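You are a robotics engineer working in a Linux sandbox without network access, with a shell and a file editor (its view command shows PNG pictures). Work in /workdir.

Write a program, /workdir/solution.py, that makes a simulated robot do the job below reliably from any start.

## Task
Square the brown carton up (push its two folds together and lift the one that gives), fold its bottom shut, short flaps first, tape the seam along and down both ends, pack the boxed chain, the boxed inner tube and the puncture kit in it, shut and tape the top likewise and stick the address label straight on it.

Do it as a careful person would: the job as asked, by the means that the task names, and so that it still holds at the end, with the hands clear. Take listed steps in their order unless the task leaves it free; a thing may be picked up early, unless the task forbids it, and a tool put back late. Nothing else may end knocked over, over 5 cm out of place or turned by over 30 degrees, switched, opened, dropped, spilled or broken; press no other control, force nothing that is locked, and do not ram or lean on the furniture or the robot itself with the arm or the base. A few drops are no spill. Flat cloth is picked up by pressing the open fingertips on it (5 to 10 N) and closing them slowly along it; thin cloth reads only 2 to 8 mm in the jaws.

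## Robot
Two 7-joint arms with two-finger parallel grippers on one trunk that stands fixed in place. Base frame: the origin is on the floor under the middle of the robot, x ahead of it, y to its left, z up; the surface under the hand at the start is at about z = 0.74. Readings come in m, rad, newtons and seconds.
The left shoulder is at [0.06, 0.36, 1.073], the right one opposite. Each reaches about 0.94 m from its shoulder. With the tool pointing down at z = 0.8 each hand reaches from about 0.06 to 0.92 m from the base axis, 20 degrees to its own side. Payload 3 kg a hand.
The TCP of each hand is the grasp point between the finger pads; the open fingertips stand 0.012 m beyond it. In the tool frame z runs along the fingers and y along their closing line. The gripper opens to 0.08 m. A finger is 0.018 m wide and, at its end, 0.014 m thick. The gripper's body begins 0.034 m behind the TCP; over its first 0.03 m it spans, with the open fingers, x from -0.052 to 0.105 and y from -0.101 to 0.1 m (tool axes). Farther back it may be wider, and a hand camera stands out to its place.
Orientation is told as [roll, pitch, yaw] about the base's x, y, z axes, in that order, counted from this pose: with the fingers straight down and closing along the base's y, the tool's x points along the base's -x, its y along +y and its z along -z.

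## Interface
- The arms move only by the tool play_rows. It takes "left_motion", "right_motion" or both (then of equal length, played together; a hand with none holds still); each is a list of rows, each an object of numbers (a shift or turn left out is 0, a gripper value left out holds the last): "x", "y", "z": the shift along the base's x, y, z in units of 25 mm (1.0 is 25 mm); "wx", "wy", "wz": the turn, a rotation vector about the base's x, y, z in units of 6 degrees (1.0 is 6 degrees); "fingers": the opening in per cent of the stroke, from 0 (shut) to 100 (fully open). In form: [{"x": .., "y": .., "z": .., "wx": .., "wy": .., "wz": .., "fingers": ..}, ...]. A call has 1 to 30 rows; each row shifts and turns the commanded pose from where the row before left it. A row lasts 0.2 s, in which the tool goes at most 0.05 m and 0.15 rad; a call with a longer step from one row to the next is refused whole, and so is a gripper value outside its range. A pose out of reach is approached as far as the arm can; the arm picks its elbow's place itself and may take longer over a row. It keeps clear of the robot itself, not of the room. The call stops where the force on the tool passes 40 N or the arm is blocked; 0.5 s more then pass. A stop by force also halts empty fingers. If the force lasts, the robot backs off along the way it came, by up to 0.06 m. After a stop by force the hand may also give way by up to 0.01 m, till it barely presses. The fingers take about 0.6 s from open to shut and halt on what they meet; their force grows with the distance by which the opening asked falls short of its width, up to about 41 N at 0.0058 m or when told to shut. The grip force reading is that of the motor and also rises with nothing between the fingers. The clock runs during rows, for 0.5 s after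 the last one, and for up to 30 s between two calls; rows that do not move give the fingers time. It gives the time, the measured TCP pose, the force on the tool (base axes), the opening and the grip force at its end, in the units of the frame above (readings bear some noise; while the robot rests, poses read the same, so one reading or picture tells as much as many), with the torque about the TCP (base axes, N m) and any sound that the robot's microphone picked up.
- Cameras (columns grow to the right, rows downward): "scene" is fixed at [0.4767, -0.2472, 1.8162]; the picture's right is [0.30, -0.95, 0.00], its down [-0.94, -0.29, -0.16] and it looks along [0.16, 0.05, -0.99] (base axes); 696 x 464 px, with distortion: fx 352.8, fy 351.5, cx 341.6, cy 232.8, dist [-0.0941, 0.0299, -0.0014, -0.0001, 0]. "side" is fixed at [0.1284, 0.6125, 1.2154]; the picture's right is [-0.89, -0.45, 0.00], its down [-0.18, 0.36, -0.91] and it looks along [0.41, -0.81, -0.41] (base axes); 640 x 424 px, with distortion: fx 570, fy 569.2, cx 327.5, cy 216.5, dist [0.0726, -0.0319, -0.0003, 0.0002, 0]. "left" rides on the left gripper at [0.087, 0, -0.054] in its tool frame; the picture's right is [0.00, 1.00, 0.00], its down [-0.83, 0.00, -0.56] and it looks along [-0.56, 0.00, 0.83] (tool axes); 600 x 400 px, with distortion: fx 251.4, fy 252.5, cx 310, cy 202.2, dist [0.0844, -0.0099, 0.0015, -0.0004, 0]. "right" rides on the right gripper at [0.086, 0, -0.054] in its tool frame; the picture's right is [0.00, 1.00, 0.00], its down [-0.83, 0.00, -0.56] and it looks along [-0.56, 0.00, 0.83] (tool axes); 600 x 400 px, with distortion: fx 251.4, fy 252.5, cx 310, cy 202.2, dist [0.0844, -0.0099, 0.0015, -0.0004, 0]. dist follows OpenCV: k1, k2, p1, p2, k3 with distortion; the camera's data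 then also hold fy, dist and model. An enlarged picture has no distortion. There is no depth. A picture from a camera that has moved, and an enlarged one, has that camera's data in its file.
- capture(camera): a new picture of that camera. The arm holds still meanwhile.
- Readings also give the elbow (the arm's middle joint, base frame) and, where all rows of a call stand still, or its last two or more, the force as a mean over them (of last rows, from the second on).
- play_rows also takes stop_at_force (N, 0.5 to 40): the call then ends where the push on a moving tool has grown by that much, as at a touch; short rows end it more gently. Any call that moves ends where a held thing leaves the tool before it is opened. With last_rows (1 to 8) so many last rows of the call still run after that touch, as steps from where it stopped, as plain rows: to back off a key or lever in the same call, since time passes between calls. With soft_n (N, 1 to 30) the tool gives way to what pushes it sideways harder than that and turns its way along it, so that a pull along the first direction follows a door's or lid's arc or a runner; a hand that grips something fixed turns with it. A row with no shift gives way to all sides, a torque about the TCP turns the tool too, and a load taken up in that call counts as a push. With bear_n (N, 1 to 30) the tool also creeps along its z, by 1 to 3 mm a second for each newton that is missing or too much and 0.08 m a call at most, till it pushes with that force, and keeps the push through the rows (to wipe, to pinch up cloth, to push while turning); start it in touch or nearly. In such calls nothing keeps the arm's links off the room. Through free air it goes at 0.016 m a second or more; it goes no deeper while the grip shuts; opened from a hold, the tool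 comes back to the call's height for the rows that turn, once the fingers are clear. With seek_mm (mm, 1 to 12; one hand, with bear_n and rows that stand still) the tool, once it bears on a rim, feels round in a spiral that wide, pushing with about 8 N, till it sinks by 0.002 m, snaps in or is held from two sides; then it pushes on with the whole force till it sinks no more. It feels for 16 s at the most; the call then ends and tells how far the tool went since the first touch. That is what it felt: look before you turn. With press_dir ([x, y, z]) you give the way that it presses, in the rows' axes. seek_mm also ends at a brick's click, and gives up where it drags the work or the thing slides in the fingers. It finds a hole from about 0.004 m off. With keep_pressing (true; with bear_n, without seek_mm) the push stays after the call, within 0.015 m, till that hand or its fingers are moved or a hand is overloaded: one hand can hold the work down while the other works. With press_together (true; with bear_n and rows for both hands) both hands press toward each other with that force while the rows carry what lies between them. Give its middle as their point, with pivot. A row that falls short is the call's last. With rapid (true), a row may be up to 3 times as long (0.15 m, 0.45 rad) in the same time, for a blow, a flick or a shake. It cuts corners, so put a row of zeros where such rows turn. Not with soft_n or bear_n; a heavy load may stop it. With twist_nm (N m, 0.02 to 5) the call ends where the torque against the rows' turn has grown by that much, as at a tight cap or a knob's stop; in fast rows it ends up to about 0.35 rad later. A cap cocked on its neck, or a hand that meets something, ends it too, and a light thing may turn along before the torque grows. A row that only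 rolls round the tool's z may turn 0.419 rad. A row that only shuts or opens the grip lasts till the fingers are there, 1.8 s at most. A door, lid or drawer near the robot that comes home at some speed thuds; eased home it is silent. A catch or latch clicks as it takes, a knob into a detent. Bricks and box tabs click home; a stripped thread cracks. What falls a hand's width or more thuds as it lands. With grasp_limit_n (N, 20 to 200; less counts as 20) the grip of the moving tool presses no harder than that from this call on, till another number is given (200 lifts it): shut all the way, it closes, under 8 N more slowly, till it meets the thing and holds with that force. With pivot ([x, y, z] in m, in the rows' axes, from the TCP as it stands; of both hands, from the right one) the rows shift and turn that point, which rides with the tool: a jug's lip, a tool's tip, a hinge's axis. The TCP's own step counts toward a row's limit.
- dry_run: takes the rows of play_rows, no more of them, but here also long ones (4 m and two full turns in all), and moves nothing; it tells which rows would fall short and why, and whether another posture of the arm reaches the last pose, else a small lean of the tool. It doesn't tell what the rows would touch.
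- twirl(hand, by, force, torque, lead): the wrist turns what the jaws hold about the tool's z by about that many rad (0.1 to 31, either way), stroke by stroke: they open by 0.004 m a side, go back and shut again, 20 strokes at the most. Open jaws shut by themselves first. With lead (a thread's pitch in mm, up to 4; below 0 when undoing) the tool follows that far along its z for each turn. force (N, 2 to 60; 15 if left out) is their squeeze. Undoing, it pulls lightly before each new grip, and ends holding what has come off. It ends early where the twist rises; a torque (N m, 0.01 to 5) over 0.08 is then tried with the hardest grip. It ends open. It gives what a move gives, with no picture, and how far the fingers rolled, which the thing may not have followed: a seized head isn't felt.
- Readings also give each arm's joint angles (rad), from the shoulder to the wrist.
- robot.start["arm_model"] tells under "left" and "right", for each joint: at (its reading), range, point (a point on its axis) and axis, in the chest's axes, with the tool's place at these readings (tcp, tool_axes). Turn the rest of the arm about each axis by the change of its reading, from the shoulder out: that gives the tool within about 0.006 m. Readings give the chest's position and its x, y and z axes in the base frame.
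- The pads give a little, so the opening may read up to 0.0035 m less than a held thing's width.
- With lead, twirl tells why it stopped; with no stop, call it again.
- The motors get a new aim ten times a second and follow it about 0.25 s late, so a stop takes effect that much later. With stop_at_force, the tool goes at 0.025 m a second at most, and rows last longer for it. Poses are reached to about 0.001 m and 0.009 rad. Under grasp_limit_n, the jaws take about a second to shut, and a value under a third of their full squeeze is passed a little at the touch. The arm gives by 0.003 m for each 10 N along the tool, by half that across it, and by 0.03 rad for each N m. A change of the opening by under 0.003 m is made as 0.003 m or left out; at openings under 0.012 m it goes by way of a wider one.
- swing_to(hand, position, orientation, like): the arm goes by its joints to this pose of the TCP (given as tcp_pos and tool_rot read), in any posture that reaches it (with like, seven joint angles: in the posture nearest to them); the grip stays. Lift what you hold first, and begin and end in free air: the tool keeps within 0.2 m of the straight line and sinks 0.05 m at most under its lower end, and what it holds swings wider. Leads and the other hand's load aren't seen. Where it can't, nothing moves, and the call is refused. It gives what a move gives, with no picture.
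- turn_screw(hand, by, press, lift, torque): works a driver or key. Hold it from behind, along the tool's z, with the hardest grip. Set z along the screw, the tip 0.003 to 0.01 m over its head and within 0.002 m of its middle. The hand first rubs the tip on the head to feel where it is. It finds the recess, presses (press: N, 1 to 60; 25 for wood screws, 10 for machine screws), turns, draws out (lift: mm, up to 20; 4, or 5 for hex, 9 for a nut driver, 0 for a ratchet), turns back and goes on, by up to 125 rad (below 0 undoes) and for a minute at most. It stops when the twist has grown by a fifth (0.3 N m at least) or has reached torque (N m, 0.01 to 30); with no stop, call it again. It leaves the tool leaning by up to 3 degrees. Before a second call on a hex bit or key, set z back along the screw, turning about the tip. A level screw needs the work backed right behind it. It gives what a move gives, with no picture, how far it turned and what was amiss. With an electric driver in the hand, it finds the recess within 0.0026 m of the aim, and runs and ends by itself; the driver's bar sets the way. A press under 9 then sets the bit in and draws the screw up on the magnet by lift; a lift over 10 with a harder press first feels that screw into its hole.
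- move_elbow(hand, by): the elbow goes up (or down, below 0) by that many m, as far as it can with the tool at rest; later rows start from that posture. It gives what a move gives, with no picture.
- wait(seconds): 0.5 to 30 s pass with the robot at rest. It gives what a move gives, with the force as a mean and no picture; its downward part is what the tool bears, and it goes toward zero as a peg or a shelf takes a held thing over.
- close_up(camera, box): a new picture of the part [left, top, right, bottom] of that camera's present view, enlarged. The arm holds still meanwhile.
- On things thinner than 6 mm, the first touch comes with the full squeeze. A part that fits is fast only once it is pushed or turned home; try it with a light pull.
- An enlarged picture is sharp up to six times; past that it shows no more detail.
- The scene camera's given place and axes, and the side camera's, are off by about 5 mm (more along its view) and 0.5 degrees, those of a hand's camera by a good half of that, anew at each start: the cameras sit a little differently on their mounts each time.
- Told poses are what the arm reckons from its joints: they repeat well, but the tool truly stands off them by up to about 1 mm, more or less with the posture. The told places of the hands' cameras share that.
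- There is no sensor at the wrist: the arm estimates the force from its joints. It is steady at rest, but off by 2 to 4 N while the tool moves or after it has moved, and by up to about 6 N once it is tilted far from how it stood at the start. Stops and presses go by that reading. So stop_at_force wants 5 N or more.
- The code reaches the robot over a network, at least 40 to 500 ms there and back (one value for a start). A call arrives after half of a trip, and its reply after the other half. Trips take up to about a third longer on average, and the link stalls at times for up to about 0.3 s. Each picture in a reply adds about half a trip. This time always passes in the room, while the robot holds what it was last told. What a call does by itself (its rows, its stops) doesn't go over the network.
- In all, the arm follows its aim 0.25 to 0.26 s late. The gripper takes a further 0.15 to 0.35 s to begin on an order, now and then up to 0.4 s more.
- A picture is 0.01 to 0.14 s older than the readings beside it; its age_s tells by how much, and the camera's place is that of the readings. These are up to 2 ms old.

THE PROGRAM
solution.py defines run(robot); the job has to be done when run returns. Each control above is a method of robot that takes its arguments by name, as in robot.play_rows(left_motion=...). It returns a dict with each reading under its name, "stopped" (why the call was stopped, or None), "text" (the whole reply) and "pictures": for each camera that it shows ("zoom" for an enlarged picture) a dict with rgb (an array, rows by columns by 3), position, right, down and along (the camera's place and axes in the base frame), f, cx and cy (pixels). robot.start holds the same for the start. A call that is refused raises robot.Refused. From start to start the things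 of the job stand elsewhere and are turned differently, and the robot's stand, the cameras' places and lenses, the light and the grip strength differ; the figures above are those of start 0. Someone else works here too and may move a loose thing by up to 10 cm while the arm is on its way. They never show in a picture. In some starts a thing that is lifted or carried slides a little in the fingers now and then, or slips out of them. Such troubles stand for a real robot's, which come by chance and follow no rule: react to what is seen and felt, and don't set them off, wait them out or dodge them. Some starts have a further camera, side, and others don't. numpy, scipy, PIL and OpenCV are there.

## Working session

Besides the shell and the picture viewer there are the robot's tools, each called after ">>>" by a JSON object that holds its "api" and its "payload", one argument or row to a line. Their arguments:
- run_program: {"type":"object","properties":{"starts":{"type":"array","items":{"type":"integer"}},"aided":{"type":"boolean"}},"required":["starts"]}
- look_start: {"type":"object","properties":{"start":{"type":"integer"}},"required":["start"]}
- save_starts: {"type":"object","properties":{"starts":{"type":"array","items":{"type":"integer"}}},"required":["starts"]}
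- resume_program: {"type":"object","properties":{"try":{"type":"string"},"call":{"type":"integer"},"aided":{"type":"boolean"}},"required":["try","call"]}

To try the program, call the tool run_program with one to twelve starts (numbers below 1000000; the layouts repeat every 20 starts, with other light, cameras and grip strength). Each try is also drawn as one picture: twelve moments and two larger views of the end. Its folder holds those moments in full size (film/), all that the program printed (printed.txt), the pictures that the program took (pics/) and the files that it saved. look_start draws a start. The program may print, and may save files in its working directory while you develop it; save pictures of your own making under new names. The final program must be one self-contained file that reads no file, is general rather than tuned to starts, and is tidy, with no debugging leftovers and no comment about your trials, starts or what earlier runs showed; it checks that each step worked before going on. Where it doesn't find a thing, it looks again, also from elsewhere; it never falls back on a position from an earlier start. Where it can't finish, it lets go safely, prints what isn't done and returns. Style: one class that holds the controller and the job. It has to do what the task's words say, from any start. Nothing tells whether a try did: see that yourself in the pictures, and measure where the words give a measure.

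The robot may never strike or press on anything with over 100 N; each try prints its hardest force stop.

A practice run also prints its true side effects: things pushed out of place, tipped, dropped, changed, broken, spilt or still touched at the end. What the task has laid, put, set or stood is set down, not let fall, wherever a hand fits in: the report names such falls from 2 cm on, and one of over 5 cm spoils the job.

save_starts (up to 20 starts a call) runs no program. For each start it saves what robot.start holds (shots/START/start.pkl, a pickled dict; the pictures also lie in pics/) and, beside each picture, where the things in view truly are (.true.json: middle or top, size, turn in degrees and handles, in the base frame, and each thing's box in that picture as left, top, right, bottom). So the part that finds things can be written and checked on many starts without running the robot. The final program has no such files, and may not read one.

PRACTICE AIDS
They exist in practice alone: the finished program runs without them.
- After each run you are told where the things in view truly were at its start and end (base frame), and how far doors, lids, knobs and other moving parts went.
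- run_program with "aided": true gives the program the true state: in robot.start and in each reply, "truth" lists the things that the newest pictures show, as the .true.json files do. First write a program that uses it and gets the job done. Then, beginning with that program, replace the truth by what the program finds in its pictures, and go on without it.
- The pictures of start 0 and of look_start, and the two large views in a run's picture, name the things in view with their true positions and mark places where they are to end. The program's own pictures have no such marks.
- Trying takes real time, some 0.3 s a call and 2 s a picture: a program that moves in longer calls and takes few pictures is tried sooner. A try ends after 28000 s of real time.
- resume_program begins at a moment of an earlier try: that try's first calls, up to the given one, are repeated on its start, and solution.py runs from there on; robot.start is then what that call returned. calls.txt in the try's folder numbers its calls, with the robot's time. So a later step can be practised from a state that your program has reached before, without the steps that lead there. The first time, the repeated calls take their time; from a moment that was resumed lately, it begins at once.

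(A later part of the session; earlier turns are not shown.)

```bash
cd /workdir; ls; ls src; cat src/a_head.py; cat src/c_see.py
```

```text
cal.py
cur_start
e.tmp
exp.py
kin.py
lay.py
lib.py
m.py
mk.sh
mont.py
pics
pv.py
runs
shots
solution.py
src
start0
t.py
v
vis.py
z.sh
a_head.py
c_see.py
"""Erect, pack, tape and label a carton with a two-armed robot.

Places are (x, y, heading in degrees) on the table. A hand pose is (TCP position,
tool axes as columns). A box is (centre, axes as columns, half sizes). Shapes and
hand paths are laid out in a thing's own frame, with heights above the table.
"""
import itertools
import math
from types import SimpleNamespace

import cv2
import numpy as np
from scipy.optimize import least_squares
from scipy.spatial.transform import Rotation

X, Y, Z = EYE = np.eye(3)
TABLE = 0.74
SIDE = {"left": 1, "right": -1}
STROKE = 0.08                                     # full opening of the jaws
CAMERA, CAMERA_TILT = np.array([0.087, 0, -0.054]), 34.0

# The carton, measured between the middles of its boards.
LENGTH, WIDTH, WALL, FLAP, BOARD = 0.224, 0.154, 0.091, 0.076, 0.004
FOLDS = 0.37                                      # fold to fold, lying flat
HINGE = {"inverted": FLAP + WALL, "upright": WALL + BOARD / 2}   # upper long flaps

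KIT, CHAIN, TUBE = "puncture kit", "boxed chain", "boxed inner tube"
GOODS = {KIT: (0.085, 0.040, 0.024), CHAIN: (0.115, 0.052, 0.026), TUBE: (0.110, 0.045, 0.045)}
HUES = {KIT: (255, 305), CHAIN: (12, 30), TUBE: (150, 195)}
TRAY, TRAY_FLOOR = (0.19, 0.26, 0.014), 0.004
LABEL, LABEL_HEIGHT, LABEL_STIFF = (0.114, 0.076), 0.075, 0.038

# The tape gun lying on its side, x from the handle toward the roller.
GUN_GRIP = np.array([-0.040, -0.0178, 0.027])
GUN_ROLLER = np.array([0.1418, -0.0481, 0.029])
GUN_HUB = np.array([0.0362, 0.0103, 0.054])


class Failure(Exception):
    """A step could not be made to work."""


def vec(*values):
    return np.array(values, float)


def unit(v):
    return v / np.linalg.norm(v, axis=-1, keepdims=True)


def sin(degrees):
    return np.sin(np.radians(degrees))


def cos(degrees):
    return np.cos(np.radians(degrees))


def wrap(degrees, middle=0.0, period=360.0):
    """The equivalent angle that is nearest to middle."""
    return (degrees - middle + period / 2) % period - period / 2 + middle


def rot(axis, degrees):
    return Rotation.from_rotvec(np.multiply.outer(np.radians(degrees), axis)).as_matrix()


def down(yaw):
    """Tool axes with the fingers pointing down."""
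    return rot(Z, yaw) @ np.diag([-1.0, 1.0, -1.0])


def flank(side, lean, swing=0.0):
    """Tool axes on the +y or -y side of a thing: jaws along x, fingers leaning inward."""
    return rot(Y, -swing) @ rot(X, -side * lean) @ down(-side * 90)


def tip(point, axes, edge=0.0):
    """The hand pose that puts the fingertips (or an edge of them) at a point."""
    return point - axes @ vec(edge, 0, 0.012), axes


def origin(place):
    return vec(place[0], place[1], TABLE)


def placed(place, thing):
    """A hand pose or a box, from a thing's frame into the base frame."""
    turn = rot(Z, place[2])
    return (origin(place) + turn @ thing[0], turn @ thing[1], *thing[2:])


def shifted(place, x=0.0, y=0.0, heading=0.0):
    return vec(*(origin(place) + rot(Z, place[2]) @ vec(x, y, 0))[:2], place[2] + heading)


def block(x, y, z):
    """An axis-parallel box from its three ranges."""
    low, high = np.array([x, y, z], float).T
    return (low + high) / 2, EYE, (high - low) / 2


def hand_boxes(pose, gap):
    """Fingers, body, camera and wrist of a hand."""
    parts = [block((-0.03, 0.03), (-0.102, 0.102), (-0.1, -0.034)),
             block((-0.055, -0.03), (-0.02, 0.02), (-0.087, -0.046)),
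             block((0.075, 0.113), (-0.018, 0.018), (-0.085, -0.052)),
             block((-0.088, 0.045), (-0.045, 0.045), (-0.155, -0.11)),
             block((-0.05, 0.05), (-0.05, 0.05), (-0.25, -0.155))]
    for s in (1, -1):
        parts += [block((-0.009, 0.009), sorted((s * gap / 2, s * (gap / 2 + 0.014))), (-0.01, 0.012)),
                  block((-0.011, 0.011), sorted((s * gap / 2, s * (gap / 2 + 0.026))), (-0.034, -0.01))]
    return [(pose[0] + pose[1] @ c, pose[1] @ axes, half) for c, axes, half in parts]


def carton_boxes(stance, short=(0, 0), long=(0, 0), shear=0.0, shut_below=False):
    """The boards of the squared carton, its length along x.

    short and long are the angles of the upper flaps, (-x, +x) and (-y, +y):
    0 is straight up and 90 is shut.
    """
    boards = []
    slant = rot(Z, shear)
    for i, s in enumerate((-1, 1)):
        walls = ((slant @ (s * Y * WIDTH / 2), rot(Z, s * 90), LENGTH, WALL, long[i]),
                 (s * X * LENGTH / 2, slant @ rot(Z, 90 - s * 90), WIDTH - BOARD, WALL - 2 * BOARD, short[i]))
        for centre, axes, width, height, angle in walls:
            boards.append((centre, axes, vec(BOARD, width + BOARD, height) / 2))
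            for up, bend in ((1, angle), (-1, 90 * shut_below)):
                flap = axes @ rot(Y, -up * bend)
                boards.append((centre + up * (Z * height + flap[:, 2] * FLAP) / 2, flap,
                               vec(BOARD, width - BOARD / 2, FLAP) / 2))
    if stance == "lying":
        turn, height = rot(X, 90), (WIDTH + BOARD) / 2
    else:
        turn, height = EYE, HINGE[stance] - WALL / 2
    return [(turn @ c + Z * height, turn @ axes, half) for c, axes, half in boards]


def flat_boxes():
    """The flat carton, x from the fold that stays to the fold that gives."""
    half, slit, band, reach = FOLDS / 2, -0.035, WALL / 2, WALL / 2 + FLAP
    return [block(x, y, (0, top)) for x, top in (((-half, slit - 0.002), 0.011), ((slit + 0.002, half), 0.012))
            for y in ((-reach, -band), (-band, band), (band, reach))]


def goods_boxes(name, floor=TRAY_FLOOR):
    size = vec(*GOODS[name])
    return [(Z * (floor + size[2] / 2), EYE, size / 2)]


def tray_boxes():
    return [(Z * TRAY[2] / 2, EYE, vec(*TRAY) / 2)]


def label_boxes(height):
    return [(Z * height, EYE, vec(*LABEL, 0.0004) / 2)]


def feeder_boxes():
    """The feeder, in the frame of the label that lies on it."""
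    return [block((-0.034, 0.085), (-0.06, 0.06), (0, LABEL_HEIGHT - 0.001))]


def gun_boxes():
    return [block((-0.152, -0.022), (-0.0288, -0.0068), (0.016, 0.042)),
            block((-0.018, 0.09), (-0.044, 0.064), (0, 0.054)),
            block((0.09, 0.154), (-0.06, 0.0), (0, 0.054)),
            block((-0.045, -0.018), (-0.02, 0.032), (0, 0.02))]


def outline(boxes, spacing=0.007, shortest=0.008):
    """Points along the edges of boxes, with the directions of those edges."""
    points, directions = [], []
    for centre, axes, half in boxes:
        for k in range(3):
            if 2 * half[k] < shortest:
                continue
            count = max(2, round(2 * half[k] / spacing))
            along = np.outer((2 * np.arange(count) + 1) / count - 1, axes[:, k] * half[k])
            a, b = (axes[:, j] * half[j] for j in range(3) if j != k)
            for corner in (a + b, a - b, b - a, -a - b):
                points.append(centre + corner + along)
                directions.append(np.tile(axes[:, k], (count, 1)))
    return np.vstack(points), np.vstack(directions)


def shape(boxes, rings=()):
    """What a camera sees of a thing: its solid boxes, and its edges with level rings added."""
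    points, directions = outline(boxes)
    for centre, radius in rings:
        angles = np.linspace(0, 360, round(radius * 1000), endpoint=False)
        spokes = rot(Z, angles) @ X
        points = np.vstack([points, centre + radius * spokes])
        directions = np.vstack([directions, np.cross(Z, spokes)])
    return SimpleNamespace(boxes=boxes, points=points, directions=directions)


def gun_shape():
    return shape(gun_boxes()[:1], [(GUN_HUB, 0.037), (GUN_HUB, 0.054), (vec(*GUN_ROLLER[:2], 0.055), 0.012)])


def hidden(points, eye, boxes):
    """Which points have a box between them and the eye."""
    blocked = np.zeros(len(points), bool)
    for centre, axes, half in boxes:
        start, way = (points - centre) @ axes, (eye - points) @ axes + 1e-12
        half = np.maximum(half - 0.0004, 0.0001)
        a, b = (-half - start) / way, (half - start) / way
        blocked |= np.maximum(np.minimum(a, b).max(1), 0) < np.minimum(np.maximum(a, b).min(1), 0.9)
    return blocked


def distance(points, boxes):
    """Signed distance from each point to the nearest box."""
    nearest = np.full(points.shape[:-1], 1.0)
    for centre, axes, half in boxes:
        outside = np.abs((points - centre) @ axes) - half
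        gap = np.linalg.norm(np.maximum(outside, 0), axis=-1) + np.minimum(outside.max(-1), 0)
        nearest = np.minimum(nearest, gap)
    return nearest


def spread(places, points):
    """The points of a thing in the base frame, for each of many places."""
    c, s = cos(places[:, 2:3]), sin(places[:, 2:3])
    x, y, z = points.T
    return np.stack(np.broadcast_arrays(places[:, :1] + c * x - s * y, places[:, 1:2] + s * x + c * y, z + TABLE), -1)


def lattice(middle, spans, steps):
    ranges = [m + step * np.arange(-round(span / step), round(span / step) + 1)
              for m, span, step in zip(middle, spans, steps)]
    return np.stack(np.meshgrid(*ranges, indexing="ij"), -1).reshape(-1, len(ranges))


    # ------------------------------------------------------------------ pictures

    def develop(self, hand, picture):
        """Turn a picture into a view: no distortion, with the camera's place."""
        rgb = np.ascontiguousarray(picture["rgb"], np.uint8)
        lens = np.array([[picture["f"], 0, picture["cx"]],
                         [0, picture.get("fy", picture["f"]), picture["cy"]], [0, 0, 1.0]])
        valid = np.ones(rgb.shape[:2], np.uint8)
        if picture.get("dist") is not None:
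            maps = cv2.initUndistortRectifyMap(lens, vec(*picture["dist"]), None, lens, rgb.shape[1::-1], cv2.CV_32F)
            rgb, valid = cv2.remap(rgb, *maps, cv2.INTER_CUBIC), cv2.remap(valid, *maps, cv2.INTER_NEAREST)
        view = SimpleNamespace(
            hand=hand, rgb=rgb, lens=lens, eye=vec(*picture["position"]), edges={},
            axes=np.column_stack([picture[k] for k in ("right", "down", "along")]),
            valid=cv2.erode(valid, np.ones((11, 11)), borderValue=0),
            robot=[box for h in SIDE for box in hand_boxes(self.pose(h), self.gap(h))])
        self.remount(view, self.mount[hand])
        return view

    @staticmethod
    def remount(view, error):
        view.eye = view.eye + view.axes @ error[:3]
        view.axes = view.axes @ Rotation.from_rotvec(error[3:]).as_matrix()

    @staticmethod
    def project(view, points):
        pixels = (points - view.eye) @ (view.axes @ view.lens.T)
        return (pixels[..., :2] / np.maximum(pixels[..., 2:], 1e-3)).astype(np.float32)

    def sample(self, view, points):
        """The colours at a grid of points, and which of those are in plain sight."""
        pixels = self.project(view, points)
        if not hasattr(view, "clear"):
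            view.clear = view.valid.copy()
            for box in view.robot:
                corners = outline([box], 0.02, 0)[0]
                corners = corners[(corners - view.eye) @ view.axes[:, 2] > 0.03]
                if len(corners):
                    cv2.fillConvexPoly(view.clear, cv2.convexHull(self.project(view, corners).astype(np.int32)), 0)
            view.clear = cv2.erode(view.clear, np.ones((9, 9)))
        return (cv2.remap(view.rgb, pixels, None, cv2.INTER_LINEAR),
                cv2.remap(view.clear, pixels, None, cv2.INTER_NEAREST) > 0)

    def plan_view(self, view, height, pitch):
        """The table as seen from straight above: its points, colours and visibility."""
        x, y = np.meshgrid(np.arange(0.15, 1.1, pitch), np.arange(-0.85, 0.6, pitch), indexing="ij")
        points = np.dstack([x, y, np.full(x.shape, TABLE + height)])
        rgb, seen = self.sample(view, points)
        return points, rgb, seen & (np.linalg.norm(points - view.eye, axis=-1) < 0.65)

    def calibrate(self, views):
        """Find how the hand cameras sit on their mounts, from features that several views share."""
        sift = cv2.SIFT_create(1500, contrastThreshold=0.02)
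        rays, marks = [], []
        for view in views:
            points, rgb, seen = self.plan_view(view, 0.03, 0.0012)
            grey = cv2.cvtColor(rgb, cv2.COLOR_RGB2GRAY)
            found = sift.detect(grey, cv2.erode(seen.astype(np.uint8), np.ones((9, 9))))
            found = list({k.pt: k for k in found if k.size < 14}.values())
            for k in found:
                k.angle = 0
            found, described = sift.compute(grey, found)
            spots = np.array([(k.pt[1], k.pt[0], 0) for k in found]) - (0.25, 0.25, 0)
            rays.append(unit(points[0, 0] + 0.0012 * spots - view.eye))
            marks.append(unit(described))

        def miss(eye_a, ray_a, eye_b, ray_b):
            return (unit(np.cross(ray_a, ray_b)) * (eye_b - eye_a)).sum(-1)

        matches = []
        for i, j in itertools.combinations(range(len(views)), 2):
            alike = marks[i] @ marks[j].T
            a, b = np.arange(len(alike)), alike.argmax(1)
            good = (alike.argmax(0)[b] == a) & (alike[a, b] > 0.88)
            a, b = rays[i][a[good]], rays[j][b[good]]
            normal = np.cross(b, np.cross(a, b))
            height = views[i].eye[2] + a[:, 2] * (normal @ (views[j].eye - views[i].eye)) / (normal * a).sum(1)
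            good = ((abs(miss(views[i].eye, a, views[j].eye, b)) < 0.018) & ((a * b).sum(1) < 0.99)
                    & (height > TABLE - 0.04) & (height < TABLE + 0.2))
            weight = min(1.0, 5 / math.sqrt(good.sum() + 1))
            matches += [(i, j, p @ views[i].axes, q @ views[j].axes, weight) for p, q in zip(a[good], b[good])]
        if len(matches) < 100:
            return False
        first, second, ray_a, ray_b, weight = (np.array(column) for column in zip(*matches))
        axes, eyes = np.array([v.axes for v in views]), np.array([v.eye for v in views])
        owner = [list(SIDE).index(v.hand) for v in views]
        mount_spread, arm_spread = vec(2, 2, 4, 4, 4, 4) / 1e3, vec(4, 4, 4, 8, 8, 8) / 1e4

        def residuals(x, scale):
            error = x[:12].reshape(2, 6)[owner] * mount_spread + x[12:].reshape(-1, 6) * arm_spread
            eye = eyes + np.einsum("nij,nj->ni", axes, error[:, :3])
            turned = axes @ Rotation.from_rotvec(error[:, 3:]).as_matrix()
            e = miss(eye[first], np.einsum("nij,nj->ni", turned[first], ray_a),
                     eye[second], np.einsum("nij,nj->ni", turned[second], ray_b)) / scale
            return np.r_[weight * np.sign(e) * np.sqrt(np.log1p(e * e)) * scale / 0.0007, x]

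        x = np.zeros(12 + 6 * len(views))
        for scale in (0.005, 0.002, 0.001, 0.0007):
            x = least_squares(residuals, x, max_nfev=8, args=(scale,)).x
        errors = dict(zip(SIDE, x[:12].reshape(2, 6) * mount_spread))
        for view in views:
            self.remount(view, errors[view.hand])
        self.mount = {h: self.mount[h] + errors[h] for h in SIDE}
        return True

    # ------------------------------------------------------------- fitting shapes

    @staticmethod
    def edge_maps(view, slack):
        """For 12 directions, how plainly an edge runs within slack pixels of each pixel."""
        if 0 not in view.edges:
            light = np.log(view.rgb.astype(np.float32) + 12)
            row, column = np.mgrid[-7:8, -7:8]
            strengths = []
            for angle in np.arange(12) * 15:
                along, across = column * cos(angle) + row * sin(angle), row * cos(angle) - column * sin(angle)
                kernel = across * np.exp(-(along / 2.8) ** 2 / 2 - (across / 0.9) ** 2 / 2)
                strengths.append(np.linalg.norm(cv2.filter2D(light, -1, kernel / abs(kernel).sum() * 2), axis=-1))
            strengths = np.array(strengths)
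            peak = cv2.dilate(strengths.max(0), np.ones((3, 3)))
            floor = 1.2 * np.median(strengths[:, view.valid > 0]) + 0.015
            background = np.array([cv2.blur(s, (9, 9)) for s in strengths])
            crisp = np.maximum(strengths - 0.7 * background, 0)
            view.edges[0] = (crisp / (crisp + floor) * (strengths / (peak + 1e-6)) ** 2 * view.valid).astype(np.float32)
        if slack not in view.edges:
            disc = cv2.getStructuringElement(cv2.MORPH_ELLIPSE, (2 * slack - 1,) * 2)
            view.edges[slack] = np.array([cv2.GaussianBlur(cv2.dilate(m, disc), (0, 0), 0.4 + slack / 2)
                                          for m in view.edges[0]])
        return view.edges[slack]

    def score(self, views, thing, places, slack=0.0, others=(), stride=1):
        """For each place, how much of the thing's visible outline lies on edges of the views."""
        middle = places.mean(0)
        solids = [placed(middle, box) for box in thing.boxes] + list(others)
        near = np.ptp(places[:, :2], axis=0).max() < 0.05
        total, count = np.zeros(len(places)), np.zeros(len(places))
        for view in views:
            points = spread(middle[None], thing.points)[0]
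            seen = np.flatnonzero(~hidden(points, view.eye, solids + (view.robot if near else [])))[::stride]
            if not len(seen):
                continue
            pixel = np.linalg.norm(points.mean(0) - view.eye) / view.lens[0, 0]
            maps = self.edge_maps(view, round(slack / pixel))
            height, width = maps.shape[1:]
            for part in np.array_split(np.arange(len(places)), 1 + len(places) // 4000):
                here = self.project(view, spread(places[part], thing.points[seen]))
                way = self.project(view, spread(places[part], (thing.points + 0.002 * thing.directions)[seen])) - here
                channel = np.round(np.arctan2(way[..., 1], way[..., 0]) * 12 / np.pi) % 12
                inside = ((here > 5) & (here < (width - 6, height - 6))).all(-1)
                rows = (here[..., 1] + channel * height).astype(np.float32)
                values = cv2.remap(maps.reshape(-1, width), here[..., 0], rows, cv2.INTER_LINEAR)
                total[part] += (values * inside).sum(1)
                count[part] += inside.sum(1)
        return total / np.maximum(count, max(0.7 * count.max(), 10))

    def fit(self, views, thing, guess, reach=0.02, turn=6, others=()):
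        """The place near a guess where a shape fits the views best, and how well it fits."""
        lever = np.linalg.norm(thing.points[:, :2], axis=1).max()

        def grid(step):
            return vec(step, step, np.degrees(step / lever))

        places = lattice(guess, (reach, reach, turn), grid(0.006))
        scores = self.score(views, thing, places, 0.004, others, 1 + len(thing.points) // 400 + (reach > 0.05))
        results = []
        while len(results) < (5 if reach > 0.025 else 3) and scores.max() > 0:
            place = places[scores.argmax()]
            scores[(abs(places - place) < grid(0.009)).all(1)] = 0
            for span, step, slack in ((0.006, 0.002, 0.001), (0.0021, 0.0007, 0.0)):
                close = lattice(place, grid(span), grid(step))
                fine = self.score(views, thing, close, slack, others)
                place = close[fine.argmax()]
            results.append((place, fine.max()))
        return max(results, key=lambda result: result[1], default=(vec(*guess), 0.0))

    def blobs(self, views, height, wanted, area):
        """Rough places of patches of a colour whose area is about right, the best first."""
        found = []
        for view in views:
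            points, rgb, seen = self.plan_view(view, height, 0.002)
            hue, saturation, value = cv2.split(cv2.cvtColor(rgb.astype(np.float32) / 255, cv2.COLOR_RGB2HSV))
            mask = (wanted(hue, saturation, value / np.median(value[seen])) & seen).astype(np.uint8)
            mask = cv2.morphologyEx(mask, cv2.MORPH_CLOSE, np.ones((5, 5)))
            mask = cv2.morphologyEx(mask, cv2.MORPH_OPEN, np.ones((5, 5)))
            for contour in cv2.findContours(mask, cv2.RETR_EXTERNAL, cv2.CHAIN_APPROX_SIMPLE)[0]:
                (column, row), size, angle = cv2.minAreaRect(contour)
                misfit = abs(math.log((size[0] * size[1] + 1) * 0.002 ** 2 / area))
                if misfit < 1.1:
                    heading = wrap(90 * (size[0] > size[1]) - angle, 0, 180)
                    found.append((misfit, vec(*points[0, 0, :2] + 0.002 * vec(row, column), heading)))
        places = []
        for _, place in sorted(found, key=lambda f: f[0]):
            if all(np.linalg.norm((place - other)[:2]) > 0.02 for other in places):
                places.append(place)
        return places
```

```bash
cd /workdir; cat lib.py; cat mk.sh; cat z.sh; cat kin.py; cat pv.py
```

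```text
import numpy as np, json, math
from scipy.spatial.transform import Rotation as Rot, Slerp
import builtins
def print(*a):
    with open('log.txt','a') as f: builtins.print(*a,file=f)
R0=np.diag([-1.,1,-1])
A=lambda *a: np.array(a,float)
rad=math.radians
def rot(axis,deg):
    axis=np.asarray(axis,float); return Rot.from_rotvec(axis/np.linalg.norm(axis)*rad(deg)).as_matrix()
X,Y,Z=np.eye(3)
def unit(v): v=np.asarray(v,float); return v/np.linalg.norm(v)
def frame(z,x):
    z=unit(z); x=np.asarray(x,float); x=unit(x-z*(x@z)); return np.column_stack([x,np.cross(z,x),z])
def down(yaw=0): return rot(Z,yaw)@R0
class Bot:
    def __init__(s,robot):
        s.r=robot; s.last=dict(robot.start); s.truth={}; s.note(robot.start)
        s.cmd={h:s.pose(h) for h in('left','right')}
    def note(s,r):
        s.last.update(r)
        for t in r.get('truth',[]) or []: s.truth[t['name']]=t
        return r
    def pose(s,h):
        return np.array(s.last[h+'_tcp_pos'],float),Rot.from_euler('xyz',s.last[h+'_tool_rot']).as_matrix()@R0
    def rows(s,h,wps,v,w,n=None):
        pass
    def go(s,left=None,right=None,v=0.03,w=0.12,quiet=False,base='cmd',**kw):
        """left/right: list of (p,R,fingers) waypoints (None keeps)"""
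        W={h:(x if isinstance(x,list) else [x]) for h,x in(('left',left),('right',right)) if x is not None}
        n=max(len(x) for x in W.values())
        cur={h:(s.pose(h) if base=='meas' else s.cmd[h]) for h in W}
        rows={h:[] for h in W}
        for i in range(n):
            seg={};k=1
            for h in W:
                wp=W[h][i] if i<len(W[h]) else (None,None)
                p=cur[h][0] if wp[0] is None else np.asarray(wp[0],float); R=cur[h][1] if len(wp)<2 or wp[1] is None else wp[1]
                f=wp[2] if len(wp)>2 else None
                d=p-cur[h][0]; rv=Rot.from_matrix(R@cur[h][1].T).as_rotvec()
                k=max(k,math.ceil(np.linalg.norm(d)/v-1e-6),math.ceil(np.linalg.norm(rv)/w-1e-6))
                seg[h]=(d,rv,f); cur[h]=(p,R)
            for h,(d,rv,f) in seg.items():
                for j in range(k):
                    r=dict(zip(('x','y','z'),map(float,d/k/0.025)))|dict(zip(('wx','wy','wz'),map(float,np.degrees(rv)/k/6)))
                    if f is not None: r['fingers']=float(f)
                    rows[h].append(r)
        N=len(next(iter(rows.values())))
        for i in range(0,N,30):
            r=s.note(s.r.play_rows(**{h+'_motion':x[i:i+30] for h,x in rows.items()},**kw))
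            if r['stopped']:
                print('STOP',r['stopped'][:75]); break
        for h in W:
            s.cmd[h]=s.pose(h) if r['stopped'] or 'bear_n' in kw or 'soft_n' in kw else cur[h]
            p,R=s.pose(h); e=p-cur[h][0]; a=np.degrees(Rot.from_matrix(R@cur[h][1].T).magnitude())
            if not quiet or np.linalg.norm(e)>0.004 or a>2: print(f"t{r['time']:.0f} {h[0]} p{np.round(p,4)} err{np.round(e*1000,1)} {a:.1f}d F{r[h+'_force']} gap{r[h+'_finger_gap']} q{np.round(r[h+'_joint angles'],2)}")
        return r
    def grip(s,h,f,n=4,**kw):
        return s.note(s.r.play_rows(**{h+'_motion':[{'fingers':f}]*n},**kw))
    def swing(s,h,p,R,like=None):
        o=Rot.from_matrix(R@R0.T).as_euler('xyz')
        kw={} if like is None else {'like':[float(x) for x in like]}
        r=s.note(s.r.swing_to(hand=h,position=[float(x) for x in p],orientation=[float(x) for x in o],**kw))
        s.cmd[h]=s.pose(h)
        print(f"t{r['time']:.0f} swing {h[0]} p{r[h+'_tcp_pos']} q{np.round(r[h+'_joint angles'],2)} {r['stopped']}")
        return r
    def cap(s,c): return s.note(s.r.capture(camera=c))['pictures'][c]
    def zoom(s,c,box): return s.note(s.r.close_up(camera=c,box=[int(b) for b in box]))['pictures']['zoom']
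    def zoom_at(s,c,P,size):
        cam=s.robot_cam(c); d=np.asarray(P)-cam['position']; z=d@cam['along']
        u=cam['cx']+cam['f']*(d@cam['right'])/z; v=cam['cy']+cam['f']*(d@cam['down'])/z; w=cam['f']*size/z/2
        H,W_=cam['rgb'].shape[:2]; w=min(w,W_/2-1); hh=w*H/W_
        u=np.clip(u,w,W_-w); v=np.clip(v,hh,H-hh)
        return s.zoom(c,[u-w,v-hh,u+w,v+hh])
    def robot_cam(s,c):
        if c in ('scene','side'): return FIXED[c]
        p,R=s.pose(c)
        return dict(position=p+R@A(.087,0,-.054),right=R@Y,down=R@A(-.83,0,-.56),along=R@A(-.56,0,.83),f=251.4,cx=310,cy=202,rgb=np.zeros((400,600)))
    def state(s,tag=''):
        T=s.last.get('truth') or []
        o=[]
        for t in T:
            n=t['name'].replace('brown carton','C')
            if 'now' in t: o.append(f"{n[2]}{n.split()[2][0].upper()}{t['now']:.0f}")
            elif n in('C','red tape gun'): o.append(f"{n}@{t['centre']} y{t['yaw']} t{t['tilt']}")
        print(tag,' '.join(sorted(o)))
FIXED={}
def lookpose(cam,along,up):
    R=frame(along,up)@rot(Y,34.1); return np.asarray(cam)-R@A(.087,0,-.054),R
def gunhand(c,yaw,G=None):
    d=rot(Z,yaw)@X; n=np.cross(Z,d); Rg=R0; pg=A(-.04,-.0178,.027)-A(.1418,-.0481,.029)
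    def hand(s,z,psi,lat=0):
        Gw=rot(n,psi)@np.column_stack([-Z,d,-n]); return c+d*s+n*lat+Z*z+Gw@pg,Gw@Rg
    return hand,d,n
def gst(b,tag):
    r=b.note(b.r.wait(seconds=.5)); g=b.truth['red tape gun']; t=b.truth
    print(tag,'F',r['right_force'],'T',r['right_torque'],'L',r['left_force'],'gap',r['right_finger_gap'],'C',t['brown carton']['centre'],t['brown carton']['yaw'],[x['now'] for k,x in t.items() if ('front' in k or 'back' in k) and 'flap' in k],[x for x in r['truth'] if 'tape' in x['name'] and 'gun' not in x['name']],[k for k in r if 'sound' in k or 'hear' in k])
#!/bin/bash
# usage: mk.sh  (experiment on stdin)
cd /workdir; cat > exp.py
python3 - <<'P'
import pickle,sys,os,numpy as np
lib=open('lib.py').read()
st=int(open('cur_start').read())
s=pickle.load(open(f'shots/{st}/start.pkl','rb'))['pictures']
fx=''
for c in('scene','side'):
    d=s[c]; fx+=f"FIXED['{c}']=dict(position=A{tuple(map(float,d['position']))},right=A{tuple(map(float,d['right']))},down=A{tuple(map(float,d['down']))},along=A{tuple(map(float,d['along']))},f={d['f']},cx={d['cx']},cy={d['cy']},rgb=np.zeros({d['rgb'].shape[:2]}))\n"
src=lib+fx+open('exp.py').read()
compile(src,'s','exec')
open('solution.py','w').write(src)
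P
#!/bin/bash
cd /workdir; d=$(ls -d runs/* | tail -1); f=$(ls $d/pics/*zoom.png 2>/dev/null | tail -${3:-6}); [ -n "$f" ] && python3 m.py v/a.png ${1:-2} ${2:-1} $f; echo $d $(date +%T); cat $d/log.txt
import pickle,numpy as np
from lib import *
from builtins import print
M=pickle.load(open('/workdir/shots/14/start.pkl','rb'))['arm_model']
def fk(h,q):
    m=M[h]; R=np.eye(3); t=A(0,0,1.073); ax=[];pt=[]
    for a,p,d in zip(m['axis'],m['point'],np.asarray(q)-m['at']):
        a=unit(a); ax.append(R@a); pt.append(R@p+t); Q=Rot.from_rotvec(a*d).as_matrix(); t=t+R@(p-Q@p); R=R@Q
    p=R@m['tcp']+t; ax=np.array(ax); pt=np.array(pt)
    return p,R@np.array(m['tool_axes']).T,np.vstack([np.cross(ax,p-pt).T,ax.T]),pt
LO,HI=np.array(M['left']['range']).T
def ik(h,p,R,q,pull=.1,it=60,rest=None):
    q=np.array(q,float)
    for i in range(it):
        pp,RR,J,_=fk(h,q); e=np.r_[p-pp,Rot.from_matrix(R@RR.T).as_rotvec()]
        Ji=J.T@np.linalg.inv(J@J.T+1e-4*np.eye(6)); g=np.exp(-(q-LO)/.3)-np.exp(-(HI-q)/.3)
        if rest is not None: g=g+.1*(rest-q)
        dq=Ji@e+(np.eye(7)-Ji@J)@g*pull*(i<it-8); dq*=min(1,.3/max(1e-9,abs(dq).max())); q=np.clip(q+dq,LO,HI)
    pp,RR,J,pt=fk(h,q); return q,np.linalg.norm(p-pp)+.2*Rot.from_matrix(R@RR.T).magnitude(),pt
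def path(h,W,q0,tag='',pull=.1,rest=None):
    q=np.array(q0,float); print(tag,h)
    for i,w in enumerate(W):
        q,e,pt=ik(h,w[0],w[1],q,pull,80 if i==0 else 25,rest); mg=np.minimum(q-LO,HI-q)
        print('  ',np.round(q,2),f'e{e*1000:.1f} m{mg.min():.2f}(q{mg.argmin()+1}) elb',np.round(pt[3],2),'wr',np.round(pt[4],2))
import glob,pickle,time,json,sys
from PIL import Image
exec(open('src/a_head.py').read()+'class P:\n'+open('src/c_see.py').read())
from vis import load
class Off(P):
    def __init__(s): s.mount={h:np.zeros(6) for h in SIDE}; s.cur={}
    def pose(s,h): return s.cur.get(h,(vec(0,0,3),EYE))
    def gap(s,h): return .08
    def view(s,f):
        c=load(f); h='left' if 'left' in f else 'right'
        R=np.column_stack([c['right'],c['down'],c['along']])@np.array([[0,1,0],[-.829,0,-.559],[-.559,0,.829]]); s.cur={h:(c['position']-R@CAMERA,R)}
        return s.develop(h,c)
def survey(k):
    o=Off(); d=f'runs/044_start{k}'
    V=[o.view(f) for f in sorted(glob.glob(d+'/pics/*.png')) if '000_' not in f]
    return o,V,pickle.load(open(d+'/truth.pkl','rb'))[0]
def draw(o,v,thing,place,im=None,others=()):
    im=v.rgb.copy() if im is None else im
    P=spread(place[None],thing.points)[0]; s=~hidden(P,v.eye,[placed(place,b) for b in thing.boxes]+v.robot+list(others))
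    for u in o.project(v,P[s]): cv2.circle(im,tuple(np.round(u).astype(int).tolist()),0,(0,255,255),-1)
    return im
```

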